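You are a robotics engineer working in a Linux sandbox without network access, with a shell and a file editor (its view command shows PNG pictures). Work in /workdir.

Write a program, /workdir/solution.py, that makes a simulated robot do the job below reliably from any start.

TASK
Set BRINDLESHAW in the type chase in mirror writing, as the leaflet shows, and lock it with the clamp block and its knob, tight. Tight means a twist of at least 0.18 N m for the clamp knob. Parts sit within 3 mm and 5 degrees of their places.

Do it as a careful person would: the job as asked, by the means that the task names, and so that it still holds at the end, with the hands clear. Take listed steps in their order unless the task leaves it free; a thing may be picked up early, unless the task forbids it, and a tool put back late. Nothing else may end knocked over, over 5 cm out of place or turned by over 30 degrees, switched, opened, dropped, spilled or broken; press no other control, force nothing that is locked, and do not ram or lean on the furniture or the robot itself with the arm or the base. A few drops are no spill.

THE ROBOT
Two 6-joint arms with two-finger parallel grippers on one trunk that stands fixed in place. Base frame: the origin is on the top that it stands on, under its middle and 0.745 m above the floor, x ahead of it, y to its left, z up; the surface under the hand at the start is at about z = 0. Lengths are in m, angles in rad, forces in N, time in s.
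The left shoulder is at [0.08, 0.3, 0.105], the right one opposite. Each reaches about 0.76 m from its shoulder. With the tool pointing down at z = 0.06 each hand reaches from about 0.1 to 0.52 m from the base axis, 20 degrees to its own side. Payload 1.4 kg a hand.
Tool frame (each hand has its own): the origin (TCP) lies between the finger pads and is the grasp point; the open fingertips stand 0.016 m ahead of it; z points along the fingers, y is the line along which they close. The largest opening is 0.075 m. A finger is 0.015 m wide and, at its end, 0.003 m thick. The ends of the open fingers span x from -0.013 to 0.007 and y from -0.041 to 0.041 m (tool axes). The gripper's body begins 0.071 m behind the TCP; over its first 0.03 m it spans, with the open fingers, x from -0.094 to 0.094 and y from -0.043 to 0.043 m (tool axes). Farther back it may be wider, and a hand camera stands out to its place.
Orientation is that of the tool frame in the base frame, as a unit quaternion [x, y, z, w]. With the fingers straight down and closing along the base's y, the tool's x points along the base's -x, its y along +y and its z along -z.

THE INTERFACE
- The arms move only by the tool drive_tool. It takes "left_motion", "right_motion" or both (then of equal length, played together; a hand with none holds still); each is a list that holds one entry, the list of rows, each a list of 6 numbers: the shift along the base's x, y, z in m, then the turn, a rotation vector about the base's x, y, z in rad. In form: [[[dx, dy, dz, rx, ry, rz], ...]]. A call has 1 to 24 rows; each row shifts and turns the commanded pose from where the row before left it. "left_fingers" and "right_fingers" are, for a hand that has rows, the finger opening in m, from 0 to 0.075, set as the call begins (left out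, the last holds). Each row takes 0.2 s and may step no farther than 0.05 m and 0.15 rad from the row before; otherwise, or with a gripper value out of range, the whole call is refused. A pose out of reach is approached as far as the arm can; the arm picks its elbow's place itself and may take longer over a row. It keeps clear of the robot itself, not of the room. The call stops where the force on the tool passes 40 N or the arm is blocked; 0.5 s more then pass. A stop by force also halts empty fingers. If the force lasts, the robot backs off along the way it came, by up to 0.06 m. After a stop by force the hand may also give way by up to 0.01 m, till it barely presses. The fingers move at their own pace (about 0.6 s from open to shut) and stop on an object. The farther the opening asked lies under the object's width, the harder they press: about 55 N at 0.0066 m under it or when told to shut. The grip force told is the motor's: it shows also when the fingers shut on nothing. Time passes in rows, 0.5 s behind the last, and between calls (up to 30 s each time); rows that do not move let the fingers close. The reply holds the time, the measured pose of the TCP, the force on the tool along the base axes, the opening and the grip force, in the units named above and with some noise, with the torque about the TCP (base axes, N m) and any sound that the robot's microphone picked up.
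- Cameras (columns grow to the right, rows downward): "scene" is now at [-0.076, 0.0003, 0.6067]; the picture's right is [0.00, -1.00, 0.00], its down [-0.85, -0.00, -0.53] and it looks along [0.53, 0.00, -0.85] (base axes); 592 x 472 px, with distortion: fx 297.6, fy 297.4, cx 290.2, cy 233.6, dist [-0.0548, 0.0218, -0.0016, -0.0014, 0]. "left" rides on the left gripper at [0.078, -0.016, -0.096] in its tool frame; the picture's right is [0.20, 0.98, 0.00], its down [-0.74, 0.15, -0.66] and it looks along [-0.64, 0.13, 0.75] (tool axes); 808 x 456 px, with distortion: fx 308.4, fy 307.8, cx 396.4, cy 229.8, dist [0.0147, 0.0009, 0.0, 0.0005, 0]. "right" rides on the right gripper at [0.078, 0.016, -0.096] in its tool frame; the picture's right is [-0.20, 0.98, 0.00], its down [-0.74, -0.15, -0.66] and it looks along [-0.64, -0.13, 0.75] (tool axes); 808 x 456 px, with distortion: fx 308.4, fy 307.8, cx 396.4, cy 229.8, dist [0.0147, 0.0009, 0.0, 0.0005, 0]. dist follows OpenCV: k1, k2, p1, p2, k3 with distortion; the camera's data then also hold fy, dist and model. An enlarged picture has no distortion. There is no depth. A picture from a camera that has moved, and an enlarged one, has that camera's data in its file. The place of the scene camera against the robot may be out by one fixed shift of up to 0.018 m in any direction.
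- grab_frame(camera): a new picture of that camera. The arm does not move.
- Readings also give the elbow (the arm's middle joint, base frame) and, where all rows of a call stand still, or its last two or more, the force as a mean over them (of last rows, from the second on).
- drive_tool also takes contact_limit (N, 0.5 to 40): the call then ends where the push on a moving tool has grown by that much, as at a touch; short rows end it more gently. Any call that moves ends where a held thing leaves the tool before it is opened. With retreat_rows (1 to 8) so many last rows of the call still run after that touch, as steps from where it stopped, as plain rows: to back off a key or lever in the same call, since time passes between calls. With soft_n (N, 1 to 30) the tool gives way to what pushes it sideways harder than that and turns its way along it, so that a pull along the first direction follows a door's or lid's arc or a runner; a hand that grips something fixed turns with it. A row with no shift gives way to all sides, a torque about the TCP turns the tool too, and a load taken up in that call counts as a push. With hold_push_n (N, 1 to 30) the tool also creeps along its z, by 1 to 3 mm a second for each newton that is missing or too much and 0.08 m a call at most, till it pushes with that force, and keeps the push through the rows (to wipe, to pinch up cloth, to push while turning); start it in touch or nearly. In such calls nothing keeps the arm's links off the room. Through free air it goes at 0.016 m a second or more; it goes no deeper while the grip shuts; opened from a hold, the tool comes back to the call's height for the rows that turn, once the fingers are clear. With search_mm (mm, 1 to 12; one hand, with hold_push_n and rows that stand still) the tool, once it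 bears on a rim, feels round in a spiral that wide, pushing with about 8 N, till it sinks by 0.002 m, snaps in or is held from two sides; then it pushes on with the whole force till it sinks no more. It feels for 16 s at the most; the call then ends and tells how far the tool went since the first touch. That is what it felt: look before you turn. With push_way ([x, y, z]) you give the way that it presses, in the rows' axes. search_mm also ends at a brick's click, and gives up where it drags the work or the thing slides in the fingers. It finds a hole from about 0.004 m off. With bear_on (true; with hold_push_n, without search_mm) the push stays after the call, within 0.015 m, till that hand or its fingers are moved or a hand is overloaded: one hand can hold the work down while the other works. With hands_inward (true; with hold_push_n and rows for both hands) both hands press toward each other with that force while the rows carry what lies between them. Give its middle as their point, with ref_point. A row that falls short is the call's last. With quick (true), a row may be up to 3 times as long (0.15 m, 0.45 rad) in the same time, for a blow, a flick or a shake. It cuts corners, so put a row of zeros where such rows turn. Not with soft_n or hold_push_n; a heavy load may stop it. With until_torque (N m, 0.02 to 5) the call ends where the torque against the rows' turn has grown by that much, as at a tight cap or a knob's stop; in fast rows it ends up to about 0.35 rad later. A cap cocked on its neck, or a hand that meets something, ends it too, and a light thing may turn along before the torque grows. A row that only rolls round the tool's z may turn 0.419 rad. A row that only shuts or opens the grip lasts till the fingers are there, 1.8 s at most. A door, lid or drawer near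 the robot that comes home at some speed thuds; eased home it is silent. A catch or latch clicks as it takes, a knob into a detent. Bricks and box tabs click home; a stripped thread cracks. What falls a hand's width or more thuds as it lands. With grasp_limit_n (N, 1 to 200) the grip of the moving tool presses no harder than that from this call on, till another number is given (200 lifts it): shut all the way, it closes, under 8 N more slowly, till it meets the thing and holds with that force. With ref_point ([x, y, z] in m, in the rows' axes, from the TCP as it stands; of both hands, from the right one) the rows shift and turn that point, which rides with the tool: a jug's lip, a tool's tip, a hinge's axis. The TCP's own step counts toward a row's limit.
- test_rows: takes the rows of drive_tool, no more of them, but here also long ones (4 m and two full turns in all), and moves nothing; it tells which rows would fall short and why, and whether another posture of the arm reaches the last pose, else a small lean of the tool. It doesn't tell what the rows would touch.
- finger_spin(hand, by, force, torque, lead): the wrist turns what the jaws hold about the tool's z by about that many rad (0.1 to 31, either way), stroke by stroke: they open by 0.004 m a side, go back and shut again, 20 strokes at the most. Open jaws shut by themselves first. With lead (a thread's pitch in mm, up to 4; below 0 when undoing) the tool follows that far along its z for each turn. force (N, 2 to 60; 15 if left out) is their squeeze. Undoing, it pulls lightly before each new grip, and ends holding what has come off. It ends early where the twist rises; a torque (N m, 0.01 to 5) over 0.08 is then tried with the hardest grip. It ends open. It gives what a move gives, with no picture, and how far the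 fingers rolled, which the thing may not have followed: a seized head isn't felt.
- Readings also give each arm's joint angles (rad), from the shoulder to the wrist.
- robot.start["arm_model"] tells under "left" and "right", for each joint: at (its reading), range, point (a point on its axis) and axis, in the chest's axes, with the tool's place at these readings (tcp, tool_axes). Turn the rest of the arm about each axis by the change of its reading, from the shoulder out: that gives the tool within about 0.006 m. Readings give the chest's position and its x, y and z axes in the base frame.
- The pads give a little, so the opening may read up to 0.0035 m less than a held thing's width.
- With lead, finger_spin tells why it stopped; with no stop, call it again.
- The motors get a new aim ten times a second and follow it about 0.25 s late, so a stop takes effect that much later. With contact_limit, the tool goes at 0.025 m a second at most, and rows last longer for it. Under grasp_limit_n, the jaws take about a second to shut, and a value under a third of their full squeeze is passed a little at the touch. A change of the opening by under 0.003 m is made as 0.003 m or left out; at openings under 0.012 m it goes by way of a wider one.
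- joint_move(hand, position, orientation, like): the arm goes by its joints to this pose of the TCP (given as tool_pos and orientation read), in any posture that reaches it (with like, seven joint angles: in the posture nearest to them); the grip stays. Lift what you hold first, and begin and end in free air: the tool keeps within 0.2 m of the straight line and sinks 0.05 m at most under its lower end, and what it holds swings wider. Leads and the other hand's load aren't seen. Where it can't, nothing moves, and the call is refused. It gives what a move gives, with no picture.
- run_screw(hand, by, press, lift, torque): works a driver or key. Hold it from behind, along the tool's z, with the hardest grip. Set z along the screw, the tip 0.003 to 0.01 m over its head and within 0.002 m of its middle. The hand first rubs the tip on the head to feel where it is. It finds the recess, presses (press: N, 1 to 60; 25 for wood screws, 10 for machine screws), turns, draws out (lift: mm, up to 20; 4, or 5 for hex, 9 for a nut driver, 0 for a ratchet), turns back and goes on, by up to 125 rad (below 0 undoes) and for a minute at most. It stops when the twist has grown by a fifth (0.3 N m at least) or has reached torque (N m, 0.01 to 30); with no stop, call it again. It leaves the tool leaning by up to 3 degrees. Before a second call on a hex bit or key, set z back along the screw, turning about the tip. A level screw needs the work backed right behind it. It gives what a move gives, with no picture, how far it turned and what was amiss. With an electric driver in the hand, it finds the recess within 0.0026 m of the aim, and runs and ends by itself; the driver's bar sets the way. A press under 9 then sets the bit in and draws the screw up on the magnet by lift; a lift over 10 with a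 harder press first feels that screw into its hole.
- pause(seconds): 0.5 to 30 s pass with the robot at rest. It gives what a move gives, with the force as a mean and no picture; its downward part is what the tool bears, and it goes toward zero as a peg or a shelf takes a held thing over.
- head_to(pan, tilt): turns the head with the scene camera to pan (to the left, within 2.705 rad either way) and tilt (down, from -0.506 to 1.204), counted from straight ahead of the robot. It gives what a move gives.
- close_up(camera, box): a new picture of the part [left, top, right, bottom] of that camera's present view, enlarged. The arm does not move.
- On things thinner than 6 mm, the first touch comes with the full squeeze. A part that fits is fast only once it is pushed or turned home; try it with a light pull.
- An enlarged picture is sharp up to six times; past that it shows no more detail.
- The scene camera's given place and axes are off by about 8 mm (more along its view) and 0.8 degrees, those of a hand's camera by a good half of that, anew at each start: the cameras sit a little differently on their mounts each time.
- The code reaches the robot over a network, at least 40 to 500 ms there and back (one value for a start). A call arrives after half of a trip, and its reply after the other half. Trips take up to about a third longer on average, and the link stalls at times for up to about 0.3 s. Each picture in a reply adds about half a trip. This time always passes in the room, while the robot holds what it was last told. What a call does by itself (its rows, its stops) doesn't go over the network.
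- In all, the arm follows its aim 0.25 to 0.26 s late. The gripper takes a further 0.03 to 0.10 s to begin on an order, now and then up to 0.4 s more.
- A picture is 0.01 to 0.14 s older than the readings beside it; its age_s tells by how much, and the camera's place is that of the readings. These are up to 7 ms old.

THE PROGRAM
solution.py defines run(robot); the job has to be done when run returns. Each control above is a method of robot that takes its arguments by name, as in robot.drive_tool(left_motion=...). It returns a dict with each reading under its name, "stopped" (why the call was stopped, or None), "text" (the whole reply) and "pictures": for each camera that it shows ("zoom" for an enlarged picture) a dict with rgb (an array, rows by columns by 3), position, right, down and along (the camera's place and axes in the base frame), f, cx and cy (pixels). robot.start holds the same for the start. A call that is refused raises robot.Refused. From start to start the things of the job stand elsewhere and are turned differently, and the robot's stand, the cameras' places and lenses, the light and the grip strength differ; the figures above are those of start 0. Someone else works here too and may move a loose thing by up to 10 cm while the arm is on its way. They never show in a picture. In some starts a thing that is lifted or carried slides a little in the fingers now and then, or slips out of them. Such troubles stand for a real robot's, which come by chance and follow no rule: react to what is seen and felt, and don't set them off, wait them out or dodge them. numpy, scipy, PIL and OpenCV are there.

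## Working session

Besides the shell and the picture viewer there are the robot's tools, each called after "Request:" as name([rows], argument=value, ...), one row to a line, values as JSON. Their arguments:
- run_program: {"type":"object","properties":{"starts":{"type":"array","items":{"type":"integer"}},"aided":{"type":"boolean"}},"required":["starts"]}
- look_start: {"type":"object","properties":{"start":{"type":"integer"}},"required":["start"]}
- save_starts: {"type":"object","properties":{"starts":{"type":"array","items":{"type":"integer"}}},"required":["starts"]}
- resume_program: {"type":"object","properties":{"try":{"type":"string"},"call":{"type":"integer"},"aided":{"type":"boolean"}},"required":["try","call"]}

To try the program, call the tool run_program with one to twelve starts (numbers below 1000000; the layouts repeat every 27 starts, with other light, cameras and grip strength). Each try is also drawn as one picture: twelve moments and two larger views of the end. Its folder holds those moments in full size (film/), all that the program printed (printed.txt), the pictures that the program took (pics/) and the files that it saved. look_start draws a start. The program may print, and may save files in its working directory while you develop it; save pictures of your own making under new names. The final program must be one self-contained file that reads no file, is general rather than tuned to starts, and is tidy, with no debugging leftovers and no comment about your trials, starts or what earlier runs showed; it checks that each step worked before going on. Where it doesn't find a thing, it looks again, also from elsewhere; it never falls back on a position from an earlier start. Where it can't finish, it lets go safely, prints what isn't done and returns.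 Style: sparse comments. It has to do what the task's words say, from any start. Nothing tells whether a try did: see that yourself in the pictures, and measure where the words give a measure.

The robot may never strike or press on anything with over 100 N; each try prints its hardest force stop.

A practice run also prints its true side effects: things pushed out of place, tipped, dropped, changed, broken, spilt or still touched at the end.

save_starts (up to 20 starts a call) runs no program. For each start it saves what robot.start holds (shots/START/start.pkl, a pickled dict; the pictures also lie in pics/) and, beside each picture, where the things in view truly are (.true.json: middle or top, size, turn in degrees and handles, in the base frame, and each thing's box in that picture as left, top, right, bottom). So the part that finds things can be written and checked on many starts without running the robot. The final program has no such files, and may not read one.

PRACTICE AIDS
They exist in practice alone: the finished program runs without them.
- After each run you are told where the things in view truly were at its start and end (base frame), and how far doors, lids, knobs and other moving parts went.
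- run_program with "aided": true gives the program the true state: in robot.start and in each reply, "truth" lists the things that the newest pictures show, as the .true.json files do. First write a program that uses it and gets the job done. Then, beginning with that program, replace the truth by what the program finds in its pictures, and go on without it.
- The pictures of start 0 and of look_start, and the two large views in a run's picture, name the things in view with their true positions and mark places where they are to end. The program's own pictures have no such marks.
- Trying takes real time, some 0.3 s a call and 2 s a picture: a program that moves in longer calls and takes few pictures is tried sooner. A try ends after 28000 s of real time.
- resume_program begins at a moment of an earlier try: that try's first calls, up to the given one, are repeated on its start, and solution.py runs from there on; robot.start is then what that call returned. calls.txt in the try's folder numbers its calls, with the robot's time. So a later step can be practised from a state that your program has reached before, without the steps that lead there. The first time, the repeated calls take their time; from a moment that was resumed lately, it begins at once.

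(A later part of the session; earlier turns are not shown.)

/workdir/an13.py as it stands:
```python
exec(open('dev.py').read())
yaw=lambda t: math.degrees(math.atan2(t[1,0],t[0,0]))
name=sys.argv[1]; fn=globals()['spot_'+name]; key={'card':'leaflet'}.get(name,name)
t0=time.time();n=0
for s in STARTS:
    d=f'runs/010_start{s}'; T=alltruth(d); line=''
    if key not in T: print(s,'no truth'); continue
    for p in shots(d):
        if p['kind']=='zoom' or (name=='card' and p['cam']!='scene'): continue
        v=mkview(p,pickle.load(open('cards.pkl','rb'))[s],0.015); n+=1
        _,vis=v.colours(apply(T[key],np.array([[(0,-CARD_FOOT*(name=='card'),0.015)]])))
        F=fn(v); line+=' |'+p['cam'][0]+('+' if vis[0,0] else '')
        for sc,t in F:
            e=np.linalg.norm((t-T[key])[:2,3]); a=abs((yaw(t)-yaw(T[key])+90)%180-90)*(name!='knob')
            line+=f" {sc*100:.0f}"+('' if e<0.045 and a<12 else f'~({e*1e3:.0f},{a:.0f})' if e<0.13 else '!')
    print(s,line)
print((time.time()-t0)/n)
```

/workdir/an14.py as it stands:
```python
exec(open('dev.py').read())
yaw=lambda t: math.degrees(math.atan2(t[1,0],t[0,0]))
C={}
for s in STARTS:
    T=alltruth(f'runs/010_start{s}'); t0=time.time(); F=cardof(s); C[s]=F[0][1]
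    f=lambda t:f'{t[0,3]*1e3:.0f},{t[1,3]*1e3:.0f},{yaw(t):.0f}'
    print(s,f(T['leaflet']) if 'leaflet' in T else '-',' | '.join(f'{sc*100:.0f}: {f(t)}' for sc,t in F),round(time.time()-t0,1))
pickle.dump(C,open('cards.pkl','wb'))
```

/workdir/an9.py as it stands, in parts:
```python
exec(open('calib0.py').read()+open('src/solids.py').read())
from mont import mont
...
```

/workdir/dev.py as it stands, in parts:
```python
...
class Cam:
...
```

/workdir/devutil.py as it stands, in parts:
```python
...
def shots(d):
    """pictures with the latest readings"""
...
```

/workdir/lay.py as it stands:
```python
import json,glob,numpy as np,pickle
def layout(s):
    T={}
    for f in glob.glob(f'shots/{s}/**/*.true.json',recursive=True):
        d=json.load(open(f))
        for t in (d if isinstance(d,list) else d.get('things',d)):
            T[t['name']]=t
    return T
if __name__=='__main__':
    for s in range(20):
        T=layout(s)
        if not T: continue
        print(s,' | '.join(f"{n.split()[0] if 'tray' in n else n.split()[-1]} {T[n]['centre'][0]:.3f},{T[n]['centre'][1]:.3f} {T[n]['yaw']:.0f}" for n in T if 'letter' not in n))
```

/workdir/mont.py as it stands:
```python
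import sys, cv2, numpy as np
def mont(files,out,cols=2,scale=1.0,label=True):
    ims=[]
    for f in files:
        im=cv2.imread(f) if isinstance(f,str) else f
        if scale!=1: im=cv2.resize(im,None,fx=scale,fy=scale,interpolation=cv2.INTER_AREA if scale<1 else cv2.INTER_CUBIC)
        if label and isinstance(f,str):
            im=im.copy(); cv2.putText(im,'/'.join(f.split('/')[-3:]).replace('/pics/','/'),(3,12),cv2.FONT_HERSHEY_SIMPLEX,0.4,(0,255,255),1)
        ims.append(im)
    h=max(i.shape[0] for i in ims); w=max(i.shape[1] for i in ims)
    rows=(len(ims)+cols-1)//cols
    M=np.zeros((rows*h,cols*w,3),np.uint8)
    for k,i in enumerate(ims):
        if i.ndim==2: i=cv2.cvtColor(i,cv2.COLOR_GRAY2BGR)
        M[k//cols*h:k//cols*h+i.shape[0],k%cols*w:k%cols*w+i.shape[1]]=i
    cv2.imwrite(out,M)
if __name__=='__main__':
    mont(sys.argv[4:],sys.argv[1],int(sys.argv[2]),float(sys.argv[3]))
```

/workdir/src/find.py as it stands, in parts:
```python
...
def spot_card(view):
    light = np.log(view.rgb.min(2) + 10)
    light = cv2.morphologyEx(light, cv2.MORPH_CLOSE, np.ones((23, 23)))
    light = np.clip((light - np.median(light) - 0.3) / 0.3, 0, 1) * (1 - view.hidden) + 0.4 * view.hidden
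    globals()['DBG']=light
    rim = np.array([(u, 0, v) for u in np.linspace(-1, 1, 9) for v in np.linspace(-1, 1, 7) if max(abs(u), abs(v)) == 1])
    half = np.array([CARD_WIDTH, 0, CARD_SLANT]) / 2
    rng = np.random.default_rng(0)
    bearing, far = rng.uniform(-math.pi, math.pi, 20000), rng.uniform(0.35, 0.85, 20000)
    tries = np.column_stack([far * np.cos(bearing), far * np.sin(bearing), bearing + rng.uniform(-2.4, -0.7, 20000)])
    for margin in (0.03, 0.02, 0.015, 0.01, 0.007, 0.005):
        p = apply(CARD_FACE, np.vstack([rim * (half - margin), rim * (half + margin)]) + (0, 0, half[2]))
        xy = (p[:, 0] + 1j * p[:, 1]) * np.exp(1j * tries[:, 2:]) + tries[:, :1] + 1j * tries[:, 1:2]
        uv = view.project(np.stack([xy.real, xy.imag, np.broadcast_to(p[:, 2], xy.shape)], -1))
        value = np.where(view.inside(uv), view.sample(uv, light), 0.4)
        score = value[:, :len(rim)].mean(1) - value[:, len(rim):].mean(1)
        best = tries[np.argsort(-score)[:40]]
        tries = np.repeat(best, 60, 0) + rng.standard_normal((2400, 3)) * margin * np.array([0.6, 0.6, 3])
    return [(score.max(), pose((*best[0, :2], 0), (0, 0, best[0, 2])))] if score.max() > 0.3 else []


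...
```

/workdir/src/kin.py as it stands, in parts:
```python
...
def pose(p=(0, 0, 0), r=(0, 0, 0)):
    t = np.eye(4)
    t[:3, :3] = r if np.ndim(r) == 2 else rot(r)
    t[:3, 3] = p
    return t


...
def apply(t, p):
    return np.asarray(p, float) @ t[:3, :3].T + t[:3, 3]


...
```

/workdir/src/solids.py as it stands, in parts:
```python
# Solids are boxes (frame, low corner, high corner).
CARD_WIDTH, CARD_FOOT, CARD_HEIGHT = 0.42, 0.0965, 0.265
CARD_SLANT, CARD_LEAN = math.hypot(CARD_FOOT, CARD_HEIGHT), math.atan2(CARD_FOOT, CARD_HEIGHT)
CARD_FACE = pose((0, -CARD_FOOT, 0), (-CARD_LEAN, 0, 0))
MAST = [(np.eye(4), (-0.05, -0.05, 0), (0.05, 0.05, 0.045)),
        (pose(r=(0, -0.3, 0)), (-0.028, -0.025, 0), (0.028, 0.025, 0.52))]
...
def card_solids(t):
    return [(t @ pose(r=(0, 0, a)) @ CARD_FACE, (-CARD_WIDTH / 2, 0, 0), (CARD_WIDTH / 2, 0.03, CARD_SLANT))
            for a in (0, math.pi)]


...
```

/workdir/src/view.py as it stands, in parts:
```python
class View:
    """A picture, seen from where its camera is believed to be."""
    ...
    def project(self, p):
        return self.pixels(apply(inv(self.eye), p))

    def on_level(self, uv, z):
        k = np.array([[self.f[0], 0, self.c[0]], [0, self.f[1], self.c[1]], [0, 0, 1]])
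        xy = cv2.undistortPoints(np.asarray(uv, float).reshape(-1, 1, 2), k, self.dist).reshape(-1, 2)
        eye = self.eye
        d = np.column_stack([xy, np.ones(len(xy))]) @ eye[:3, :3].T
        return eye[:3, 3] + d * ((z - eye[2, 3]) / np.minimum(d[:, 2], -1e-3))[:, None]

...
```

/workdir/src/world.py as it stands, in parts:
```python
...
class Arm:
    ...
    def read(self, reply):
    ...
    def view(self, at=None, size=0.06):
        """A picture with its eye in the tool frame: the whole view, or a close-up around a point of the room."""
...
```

View /workdir/v/a.png

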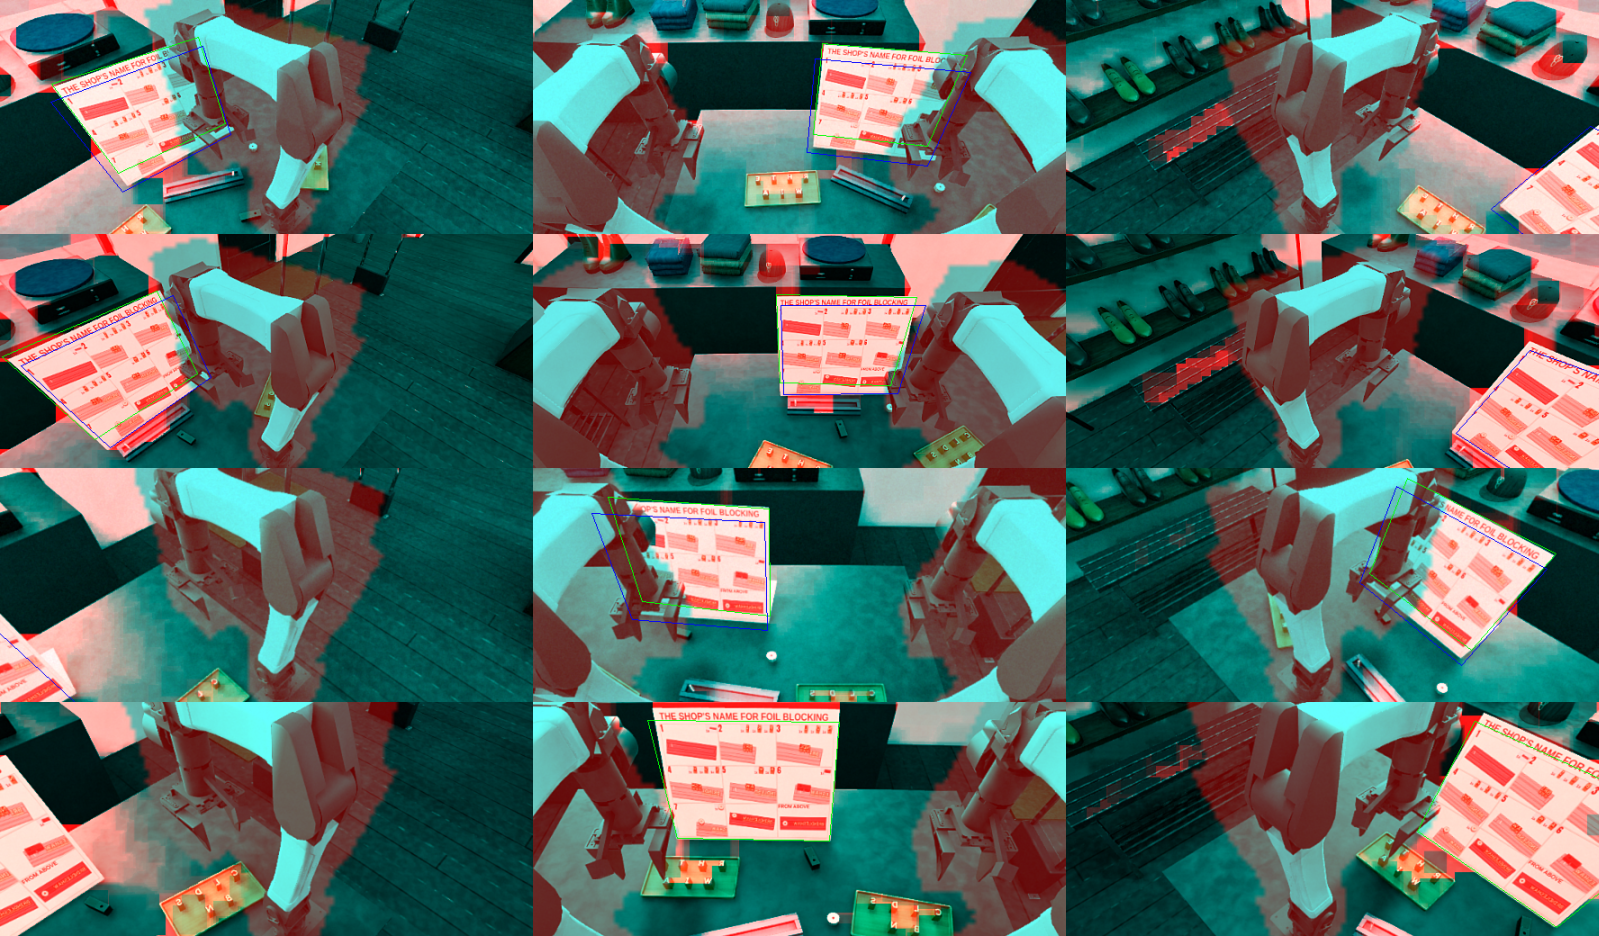

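```bash
cd /workdir && cat > an17.py <<'E'
exec(open('dev.py').read())
from lay import layout
from scipy.optimize import least_squares
print([ (s,layout(s)['leaflet']) for s in (2,7) ])
# corners by thresholding in pictures where the whole card shows
for s in (28,30,31,32,35):
    d=f'runs/010_start{s}'; p=[p for p in shots(d) if p['kind']=='scene'][4]; v=View(p,Cam(p))
    m=np.uint8(v.rgb.min(2)>165); m=cv2.morphologyEx(m,cv2.MORPH_CLOSE,np.ones((3,3)))
    n,lab,st,c=cv2.connectedComponentsWithStats(m); k=min([k for k in range(1,n) if st[k,4]>5000],key=lambda k:abs(c[k,0]-296))
    ct=cv2.convexHull(np.argwhere(lab==k)[:,::-1].astype(np.int32)); q=cv2.approxPolyDP(ct,6,True)[:,0].astype(float)
    if len(q)!=4: print(s,q); continue
    q=q[np.argsort(q[:,1])]; top=q[:2][np.argsort(q[:2,0])]; bot=q[2:][np.argsort(q[2:,0])]; q=np.vstack([top,bot])
    def res(x):
        t=pose((x[0],x[1],0),(0,0,x[2]))@pose(r=(-x[3],0,0))
        return (v.project(apply(t,[(-x[5]/2,0,x[4]),(x[5]/2,0,x[4]),(-x[5]/2,0,0),(x[5]/2,0,0)]))-q).ravel()
    r=least_squares(res,[0.48,0,-1.57,0.35,0.29,0.42]); print(s,r.x,np.abs(r.fun).max().round(1),'height',r.x[4]*np.cos(r.x[3]),np.percentile(v.rgb.min(2)[lab==k],[10,50,90]))
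E
python3 an17.py
```

```text
[(2, {'name': 'leaflet', 'centre': [0.569, -0.267, 0.133], 'size': [0.42, 0.193, 0.265], 'yaw': -98.0, 'tilt': 0, 'foot_top_z': [0.0, 0.265], 'box': [-20, 267, 29, 334]}), (7, {'name': 'leaflet', 'centre': [0.588, 0.197, 0.133], 'size': [0.42, 0.193, 0.265], 'yaw': -89.0, 'tilt': 0, 'foot_top_z': [0.0, 0.265], 'box': [-23, 170, 465, 466]})]
28 [ 0.512   0.0595 -1.5522  0.5085  0.3112  0.4394] 0.7 height 0.2718047620961399 [184. 212. 219.]
30 [ 0.5095  0.0375 -1.5839  0.5152  0.3097  0.4327] 0.6 height 0.26952102015775636 [187. 216. 225.]
31 [[528.   0.]
 [497.  50.]
 [378. 174.]
 [244. 175.]
 [233.  63.]
 [385.   0.]]
32 [ 0.4829  0.1057 -1.5446  0.5225  0.3014  0.4236] 0.1 height 0.2612166756028911 [169. 182. 189.]
35 [ 0.5108 -0.0955 -1.4559 -0.2797  0.4091  0.4107] 10.0 height 0.3931933493557111 [182. 216. 226.]
```

```bash
cd /workdir && python3 - <<'E'
s=open('src/solids.py').read()
s=s.replace('''CARD_WIDTH, CARD_FOOT, CARD_HEIGHT = 0.42, 0.0965, 0.265
CARD_SLANT, CARD_LEAN = math.hypot(CARD_FOOT, CARD_HEIGHT), math.atan2(CARD_FOOT, CARD_HEIGHT)
CARD_FACE = pose((0, -CARD_FOOT, 0), (-CARD_LEAN, 0, 0))
''','''CARD_WIDTH, CARD_SLANT, CARD_FOOT, CARD_HEIGHT = 0.42, 0.297, 0.0965, 0.265
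CARD_FACE = pose((0, -CARD_FOOT, 0), (-math.acos(CARD_HEIGHT / CARD_SLANT), 0, 0))
''')
s=s.replace('''    return [(t @ pose(r=(0, 0, a)) @ CARD_FACE, (-CARD_WIDTH / 2, 0, 0), (CARD_WIDTH / 2, 0.03, CARD_SLANT))
            for a in (0, math.pi)]''','''    return [(t @ CARD_FACE, (-CARD_WIDTH / 2, 0, 0), (CARD_WIDTH / 2, 0.05, CARD_SLANT)),
            (t, (-CARD_WIDTH / 2, 0, 0), (CARD_WIDTH / 2, CARD_FOOT, 0.19))]''')
open('src/solids.py','w').write(s)
s=open('src/find.py').read()
i=s.index('    light = np.log(view.rgb.min(2)'); j=s.index('    rim = np.array([(u')
s=s[:i]+'''    light = cv2.morphologyEx(view.rgb.min(2), cv2.MORPH_CLOSE, np.ones((15, 15)))
    white = max(np.percentile(light[view.hidden < 0.5], 97), 140)
    light = np.clip((light / white - 0.68) / 0.14, 0, 1) * (1 - view.hidden) + 0.4 * view.hidden
'''+s[j:]
open('src/find.py','w').write(s)
E
export OMP_NUM_THREADS=1; python3 an14.py; python3 an13.py knob
```

```text
27 - 74: 597,111,-90 | 65: 599,110,-91 | 59: 601,108,-92 | 48: 599,110,-91 | 41: 592,108,-91 | 40: 593,107,-91 2.3
28 - 57: 605,53,-89 | 56: 595,57,-89 | 56: 593,54,-88 | 54: 604,52,-88 | 53: 610,70,-89 | 48: 612,45,-89 2.3
29 569,-267,-98 43: 589,-290,-97 | 37: 617,-289,-97 | 33: 601,-278,-98 | 32: 593,-286,-99 | 32: 585,-292,-98 2.4
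30 - 56: 603,34,-90 | 55: 603,37,-92 | 51: 602,34,-91 | 50: 602,32,-90 | 50: 600,32,-90 | 49: 606,36,-92 2.2
31 571,-40,-90 81: 575,-60,-88 | 76: 566,-64,-90 | 71: 580,-51,-90 | 71: 581,-51,-90 | 62: 543,-56,-89 | 56: 543,-77,-89 2.2
32 - 83: 581,106,-88 | 73: 574,103,-88 | 65: 574,102,-88 | 64: 579,104,-88 | 59: 580,103,-87 | 57: 579,103,-86 2.1
33 581,-184,-86 56: 609,-180,-87 | 46: 633,-175,-84 | 41: 626,-173,-79 | 34: 607,-181,-86 | 32: 603,-176,-86 | 32: 605,-177,-87 2.1
34 588,197,-89 71: 574,196,-89 | 60: 566,202,-90 | 59: 562,200,-90 | 56: 563,204,-90 | 36: 582,187,-91 | 36: 580,186,-91 2.1
35 - 57: 601,-72,-87 | 55: 590,-70,-86 | 54: 603,-70,-88 | 49: 614,-62,-87 | 48: 613,-62,-87 | 44: 593,-69,-85 2.1
36 573,-171,-89 71: 578,-156,-88 | 64: 579,-162,-87 | 58: 579,-159,-89 | 56: 566,-153,-89 | 55: 579,-160,-88 | 53: 565,-153,-90 2.2
38 586,-171,-93 54: 583,-169,-93 | 54: 584,-165,-95 | 41: 600,-160,-89 | 39: 575,-174,-96 | 38: 575,-174,-96 | 36: 587,-165,-96 2.1
39 548,276,-96 53: 578,271,-96 | 46: 570,286,-96 | 38: 567,285,-97 2.1
27  |s+ 98 66! 60~(79,0) |r |l |s+ 94 57~(79,0) 57! |s+ 96 59! |s+ 96 63! 55~(79,0) |s+ 97 55~(79,0) |s+ 95 |l 68! 60! |l |r+ 95 |r
28  |s+ 100 72! 70~(107,0) |r 80! 65! 65! |l 64! 62! 60! |s+ 99 71! 68! |s+ 99 79~(104,0) 77! |s+ 100 79~(104,0) 79! |s+ 100 77! 69! |s+ 100 70! 68! |l+ 99 |l |r+ 97 68! 61! |r 73! 60!
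29  |s 56! |r+ 89 75! 71~(125,0) |l 69! |s 55! |s |s |s 55! |s |l |l |r 59! |r+ 89 71~(121,0) 55~(119,0)
30  |s+ 98 58! |r 74! 73! 64! |l 77! 73! 58! |s+ 65 61! 56! |s+ 97 67! |s+ 97 68! |s+ 96 58! |s+ 64 61! 60! |l 60! 60! 58! |l 71! 70! 67! |r 73! 60! |r 83! 72!
31  |s+ 99 58! |r |l 57! |s+ 97 |s+ 98 67! 66! |s+ 98 66! 63! |s+ 99 86! |s+ 97 |l+ 94 |l |r+ 87 60~(77,0) |r
32  |s 64! 64! 63~(128,0) |r 79! 61! |l 78! 61! 57! |s 74! 69! 58! |s+ 64~(88,0) 63! 62! |s+ 63! 62! 62! |s 69~(128,0) 64! 64! |s 73! 69! 58! |l 59~(123,0) 59! 59! |l 78! 65! 56! |r+ 90~(76,0) 58! |r
33  |s 82! 59! |r 69! 65! 63! |l 67! 64! |s 87! 62! |s 84! 56! |s 84! 59! |s 82! 56! |s 87! 63! |l 70! 67! 59! |l |r |r+ 91 67! 59!
34  |s+ 99 61! |r 56! |l+ 86 |s+ 100 |s+ 98 |s+ 97 |s+ 98 |s+ 98 |l 55! |l |r |r
35  |s+ 99 64~(87,0) |r |l 63! 58! |s+ 98 58! 57~(88,0) |s+ 97 64~(97,0) |s+ 97 64~(97,0) 58! |s+ 100 63~(88,0) |s+ 97 60! 58~(88,0) |l+ 93 66! |l 62! |r+ 97 60~(127,0) |r
36  |s+ 60 |r+ 91 81~(64,0) |l 75! 62! |s+ 96 72! 69~(107,0) |s+ 85 |s |s |s 72! 64~(67,0) 56 |l |l |r+ 95 |r+ 95 77~(76,0) 62!
38  |s 72! 71! 69! |r+ 94 67! |l 66! 62! 60! |s 64! 62! 61! |s 75! 71! 71! |s 73! 70! 68! |s 69! 66! 64! |s 66! 66! 61! |l |l |r+ 61~(70,0) 60! |r+ 97 68! 65!
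39  |s+ 91 62! 55~(128,0) |r |l 74! 68! 67! |s+ 92 87! 72! |s+ 91 62! 58! |s+ 92 57! |s+ 93 57~(125,0) |s+ 93 89! 82! |l+ 96 83! 76! |l |r+ 73 |r
0.2541939351293776
```

```bash
cd /workdir && ls runs/010_start30/film; cat runs/010_start30/printed.txt | head; python3 mont.py v/a.png 2 1 $(ls runs/010_start30/film/* | tail -4)
```

```text
00_0s.png
01_3s.png
02_6s.png
03_13s.png
04_15s.png
05_19s.png
06_19s.png
07_22s.png
08_30s.png
09_35s.png
10_40s.png
11_43s.png
real seconds 33 cpu 1 calls 36
```

View /workdir/v/a.png

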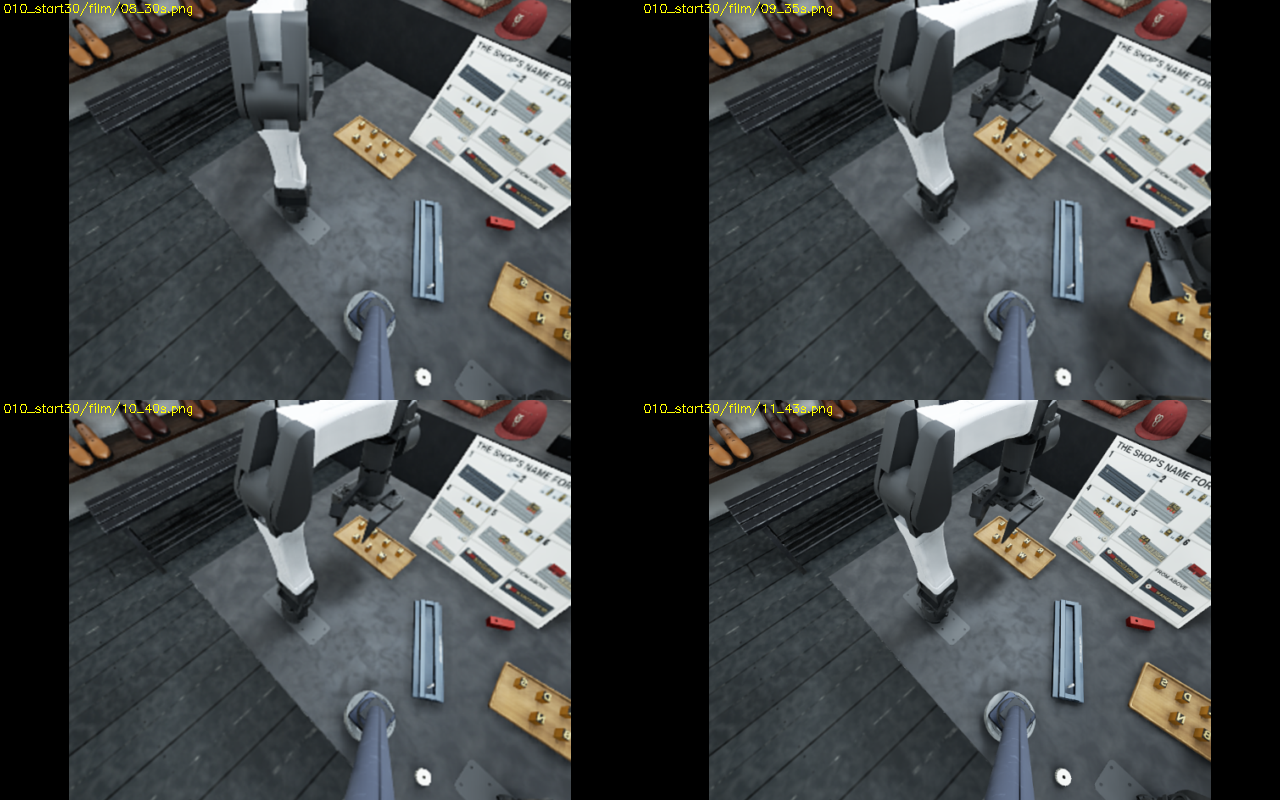

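```bash
cd /workdir && cat > an18.py <<'E'
exec(open('dev.py').read())
for s in (28,30,33):
    d=f'runs/010_start{s}'; P=[p for p in shots(d) if p['kind']=='scene'][3:]; planes=[]
    for p in (P[0],P[2]):
        v=View(p,Cam(p)); b=(v.rgb[...,2]-v.rgb[...,0])/(v.rgb.sum(2)+40); b-=np.median(b)
        pts=[]
        for r in range(v.h-50,v.h-2,4):
            k=np.flatnonzero(b[r]>0.035); k=k[abs(k-np.median(k))<50]
            pts.append([(k.min(),r),(k.max(),r)])
        pts=np.array(pts,float)
        for side in (0,1):
            D=v.on_level(pts[:,side],0)-v.eye[:3,3]; D/=np.linalg.norm(D,axis=1)[:,None]; n=np.linalg.svd(D)[2][-1]
            planes.append((n*np.sign(n[1]),v.eye[:3,3],D[-1]))
    from scipy.optimize import least_squares
    def res(x):
        out=[]
        for k,(n,e,_) in enumerate(planes):
            for z in (0.1,0.3): out.append(n@(np.array([x[0]+x[1]*z,x[2],z])-e)+(1 if k%2==0 else -1)*x[3])
        return out
    r=least_squares(res,[0,-0.3,0,0.02]); print(s,r.x,np.abs(r.fun).max())
E
python3 an18.py
```

```text
28 [ 0.0504 -0.3529 -0.0032  0.0157] 0.001648358269204269
30 [ 0.0463 -0.361   0.0087  0.0139] 0.0011031650239036652
33 [ 0.0424 -0.3477  0.0057  0.0156] 0.0016158208625415074
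```

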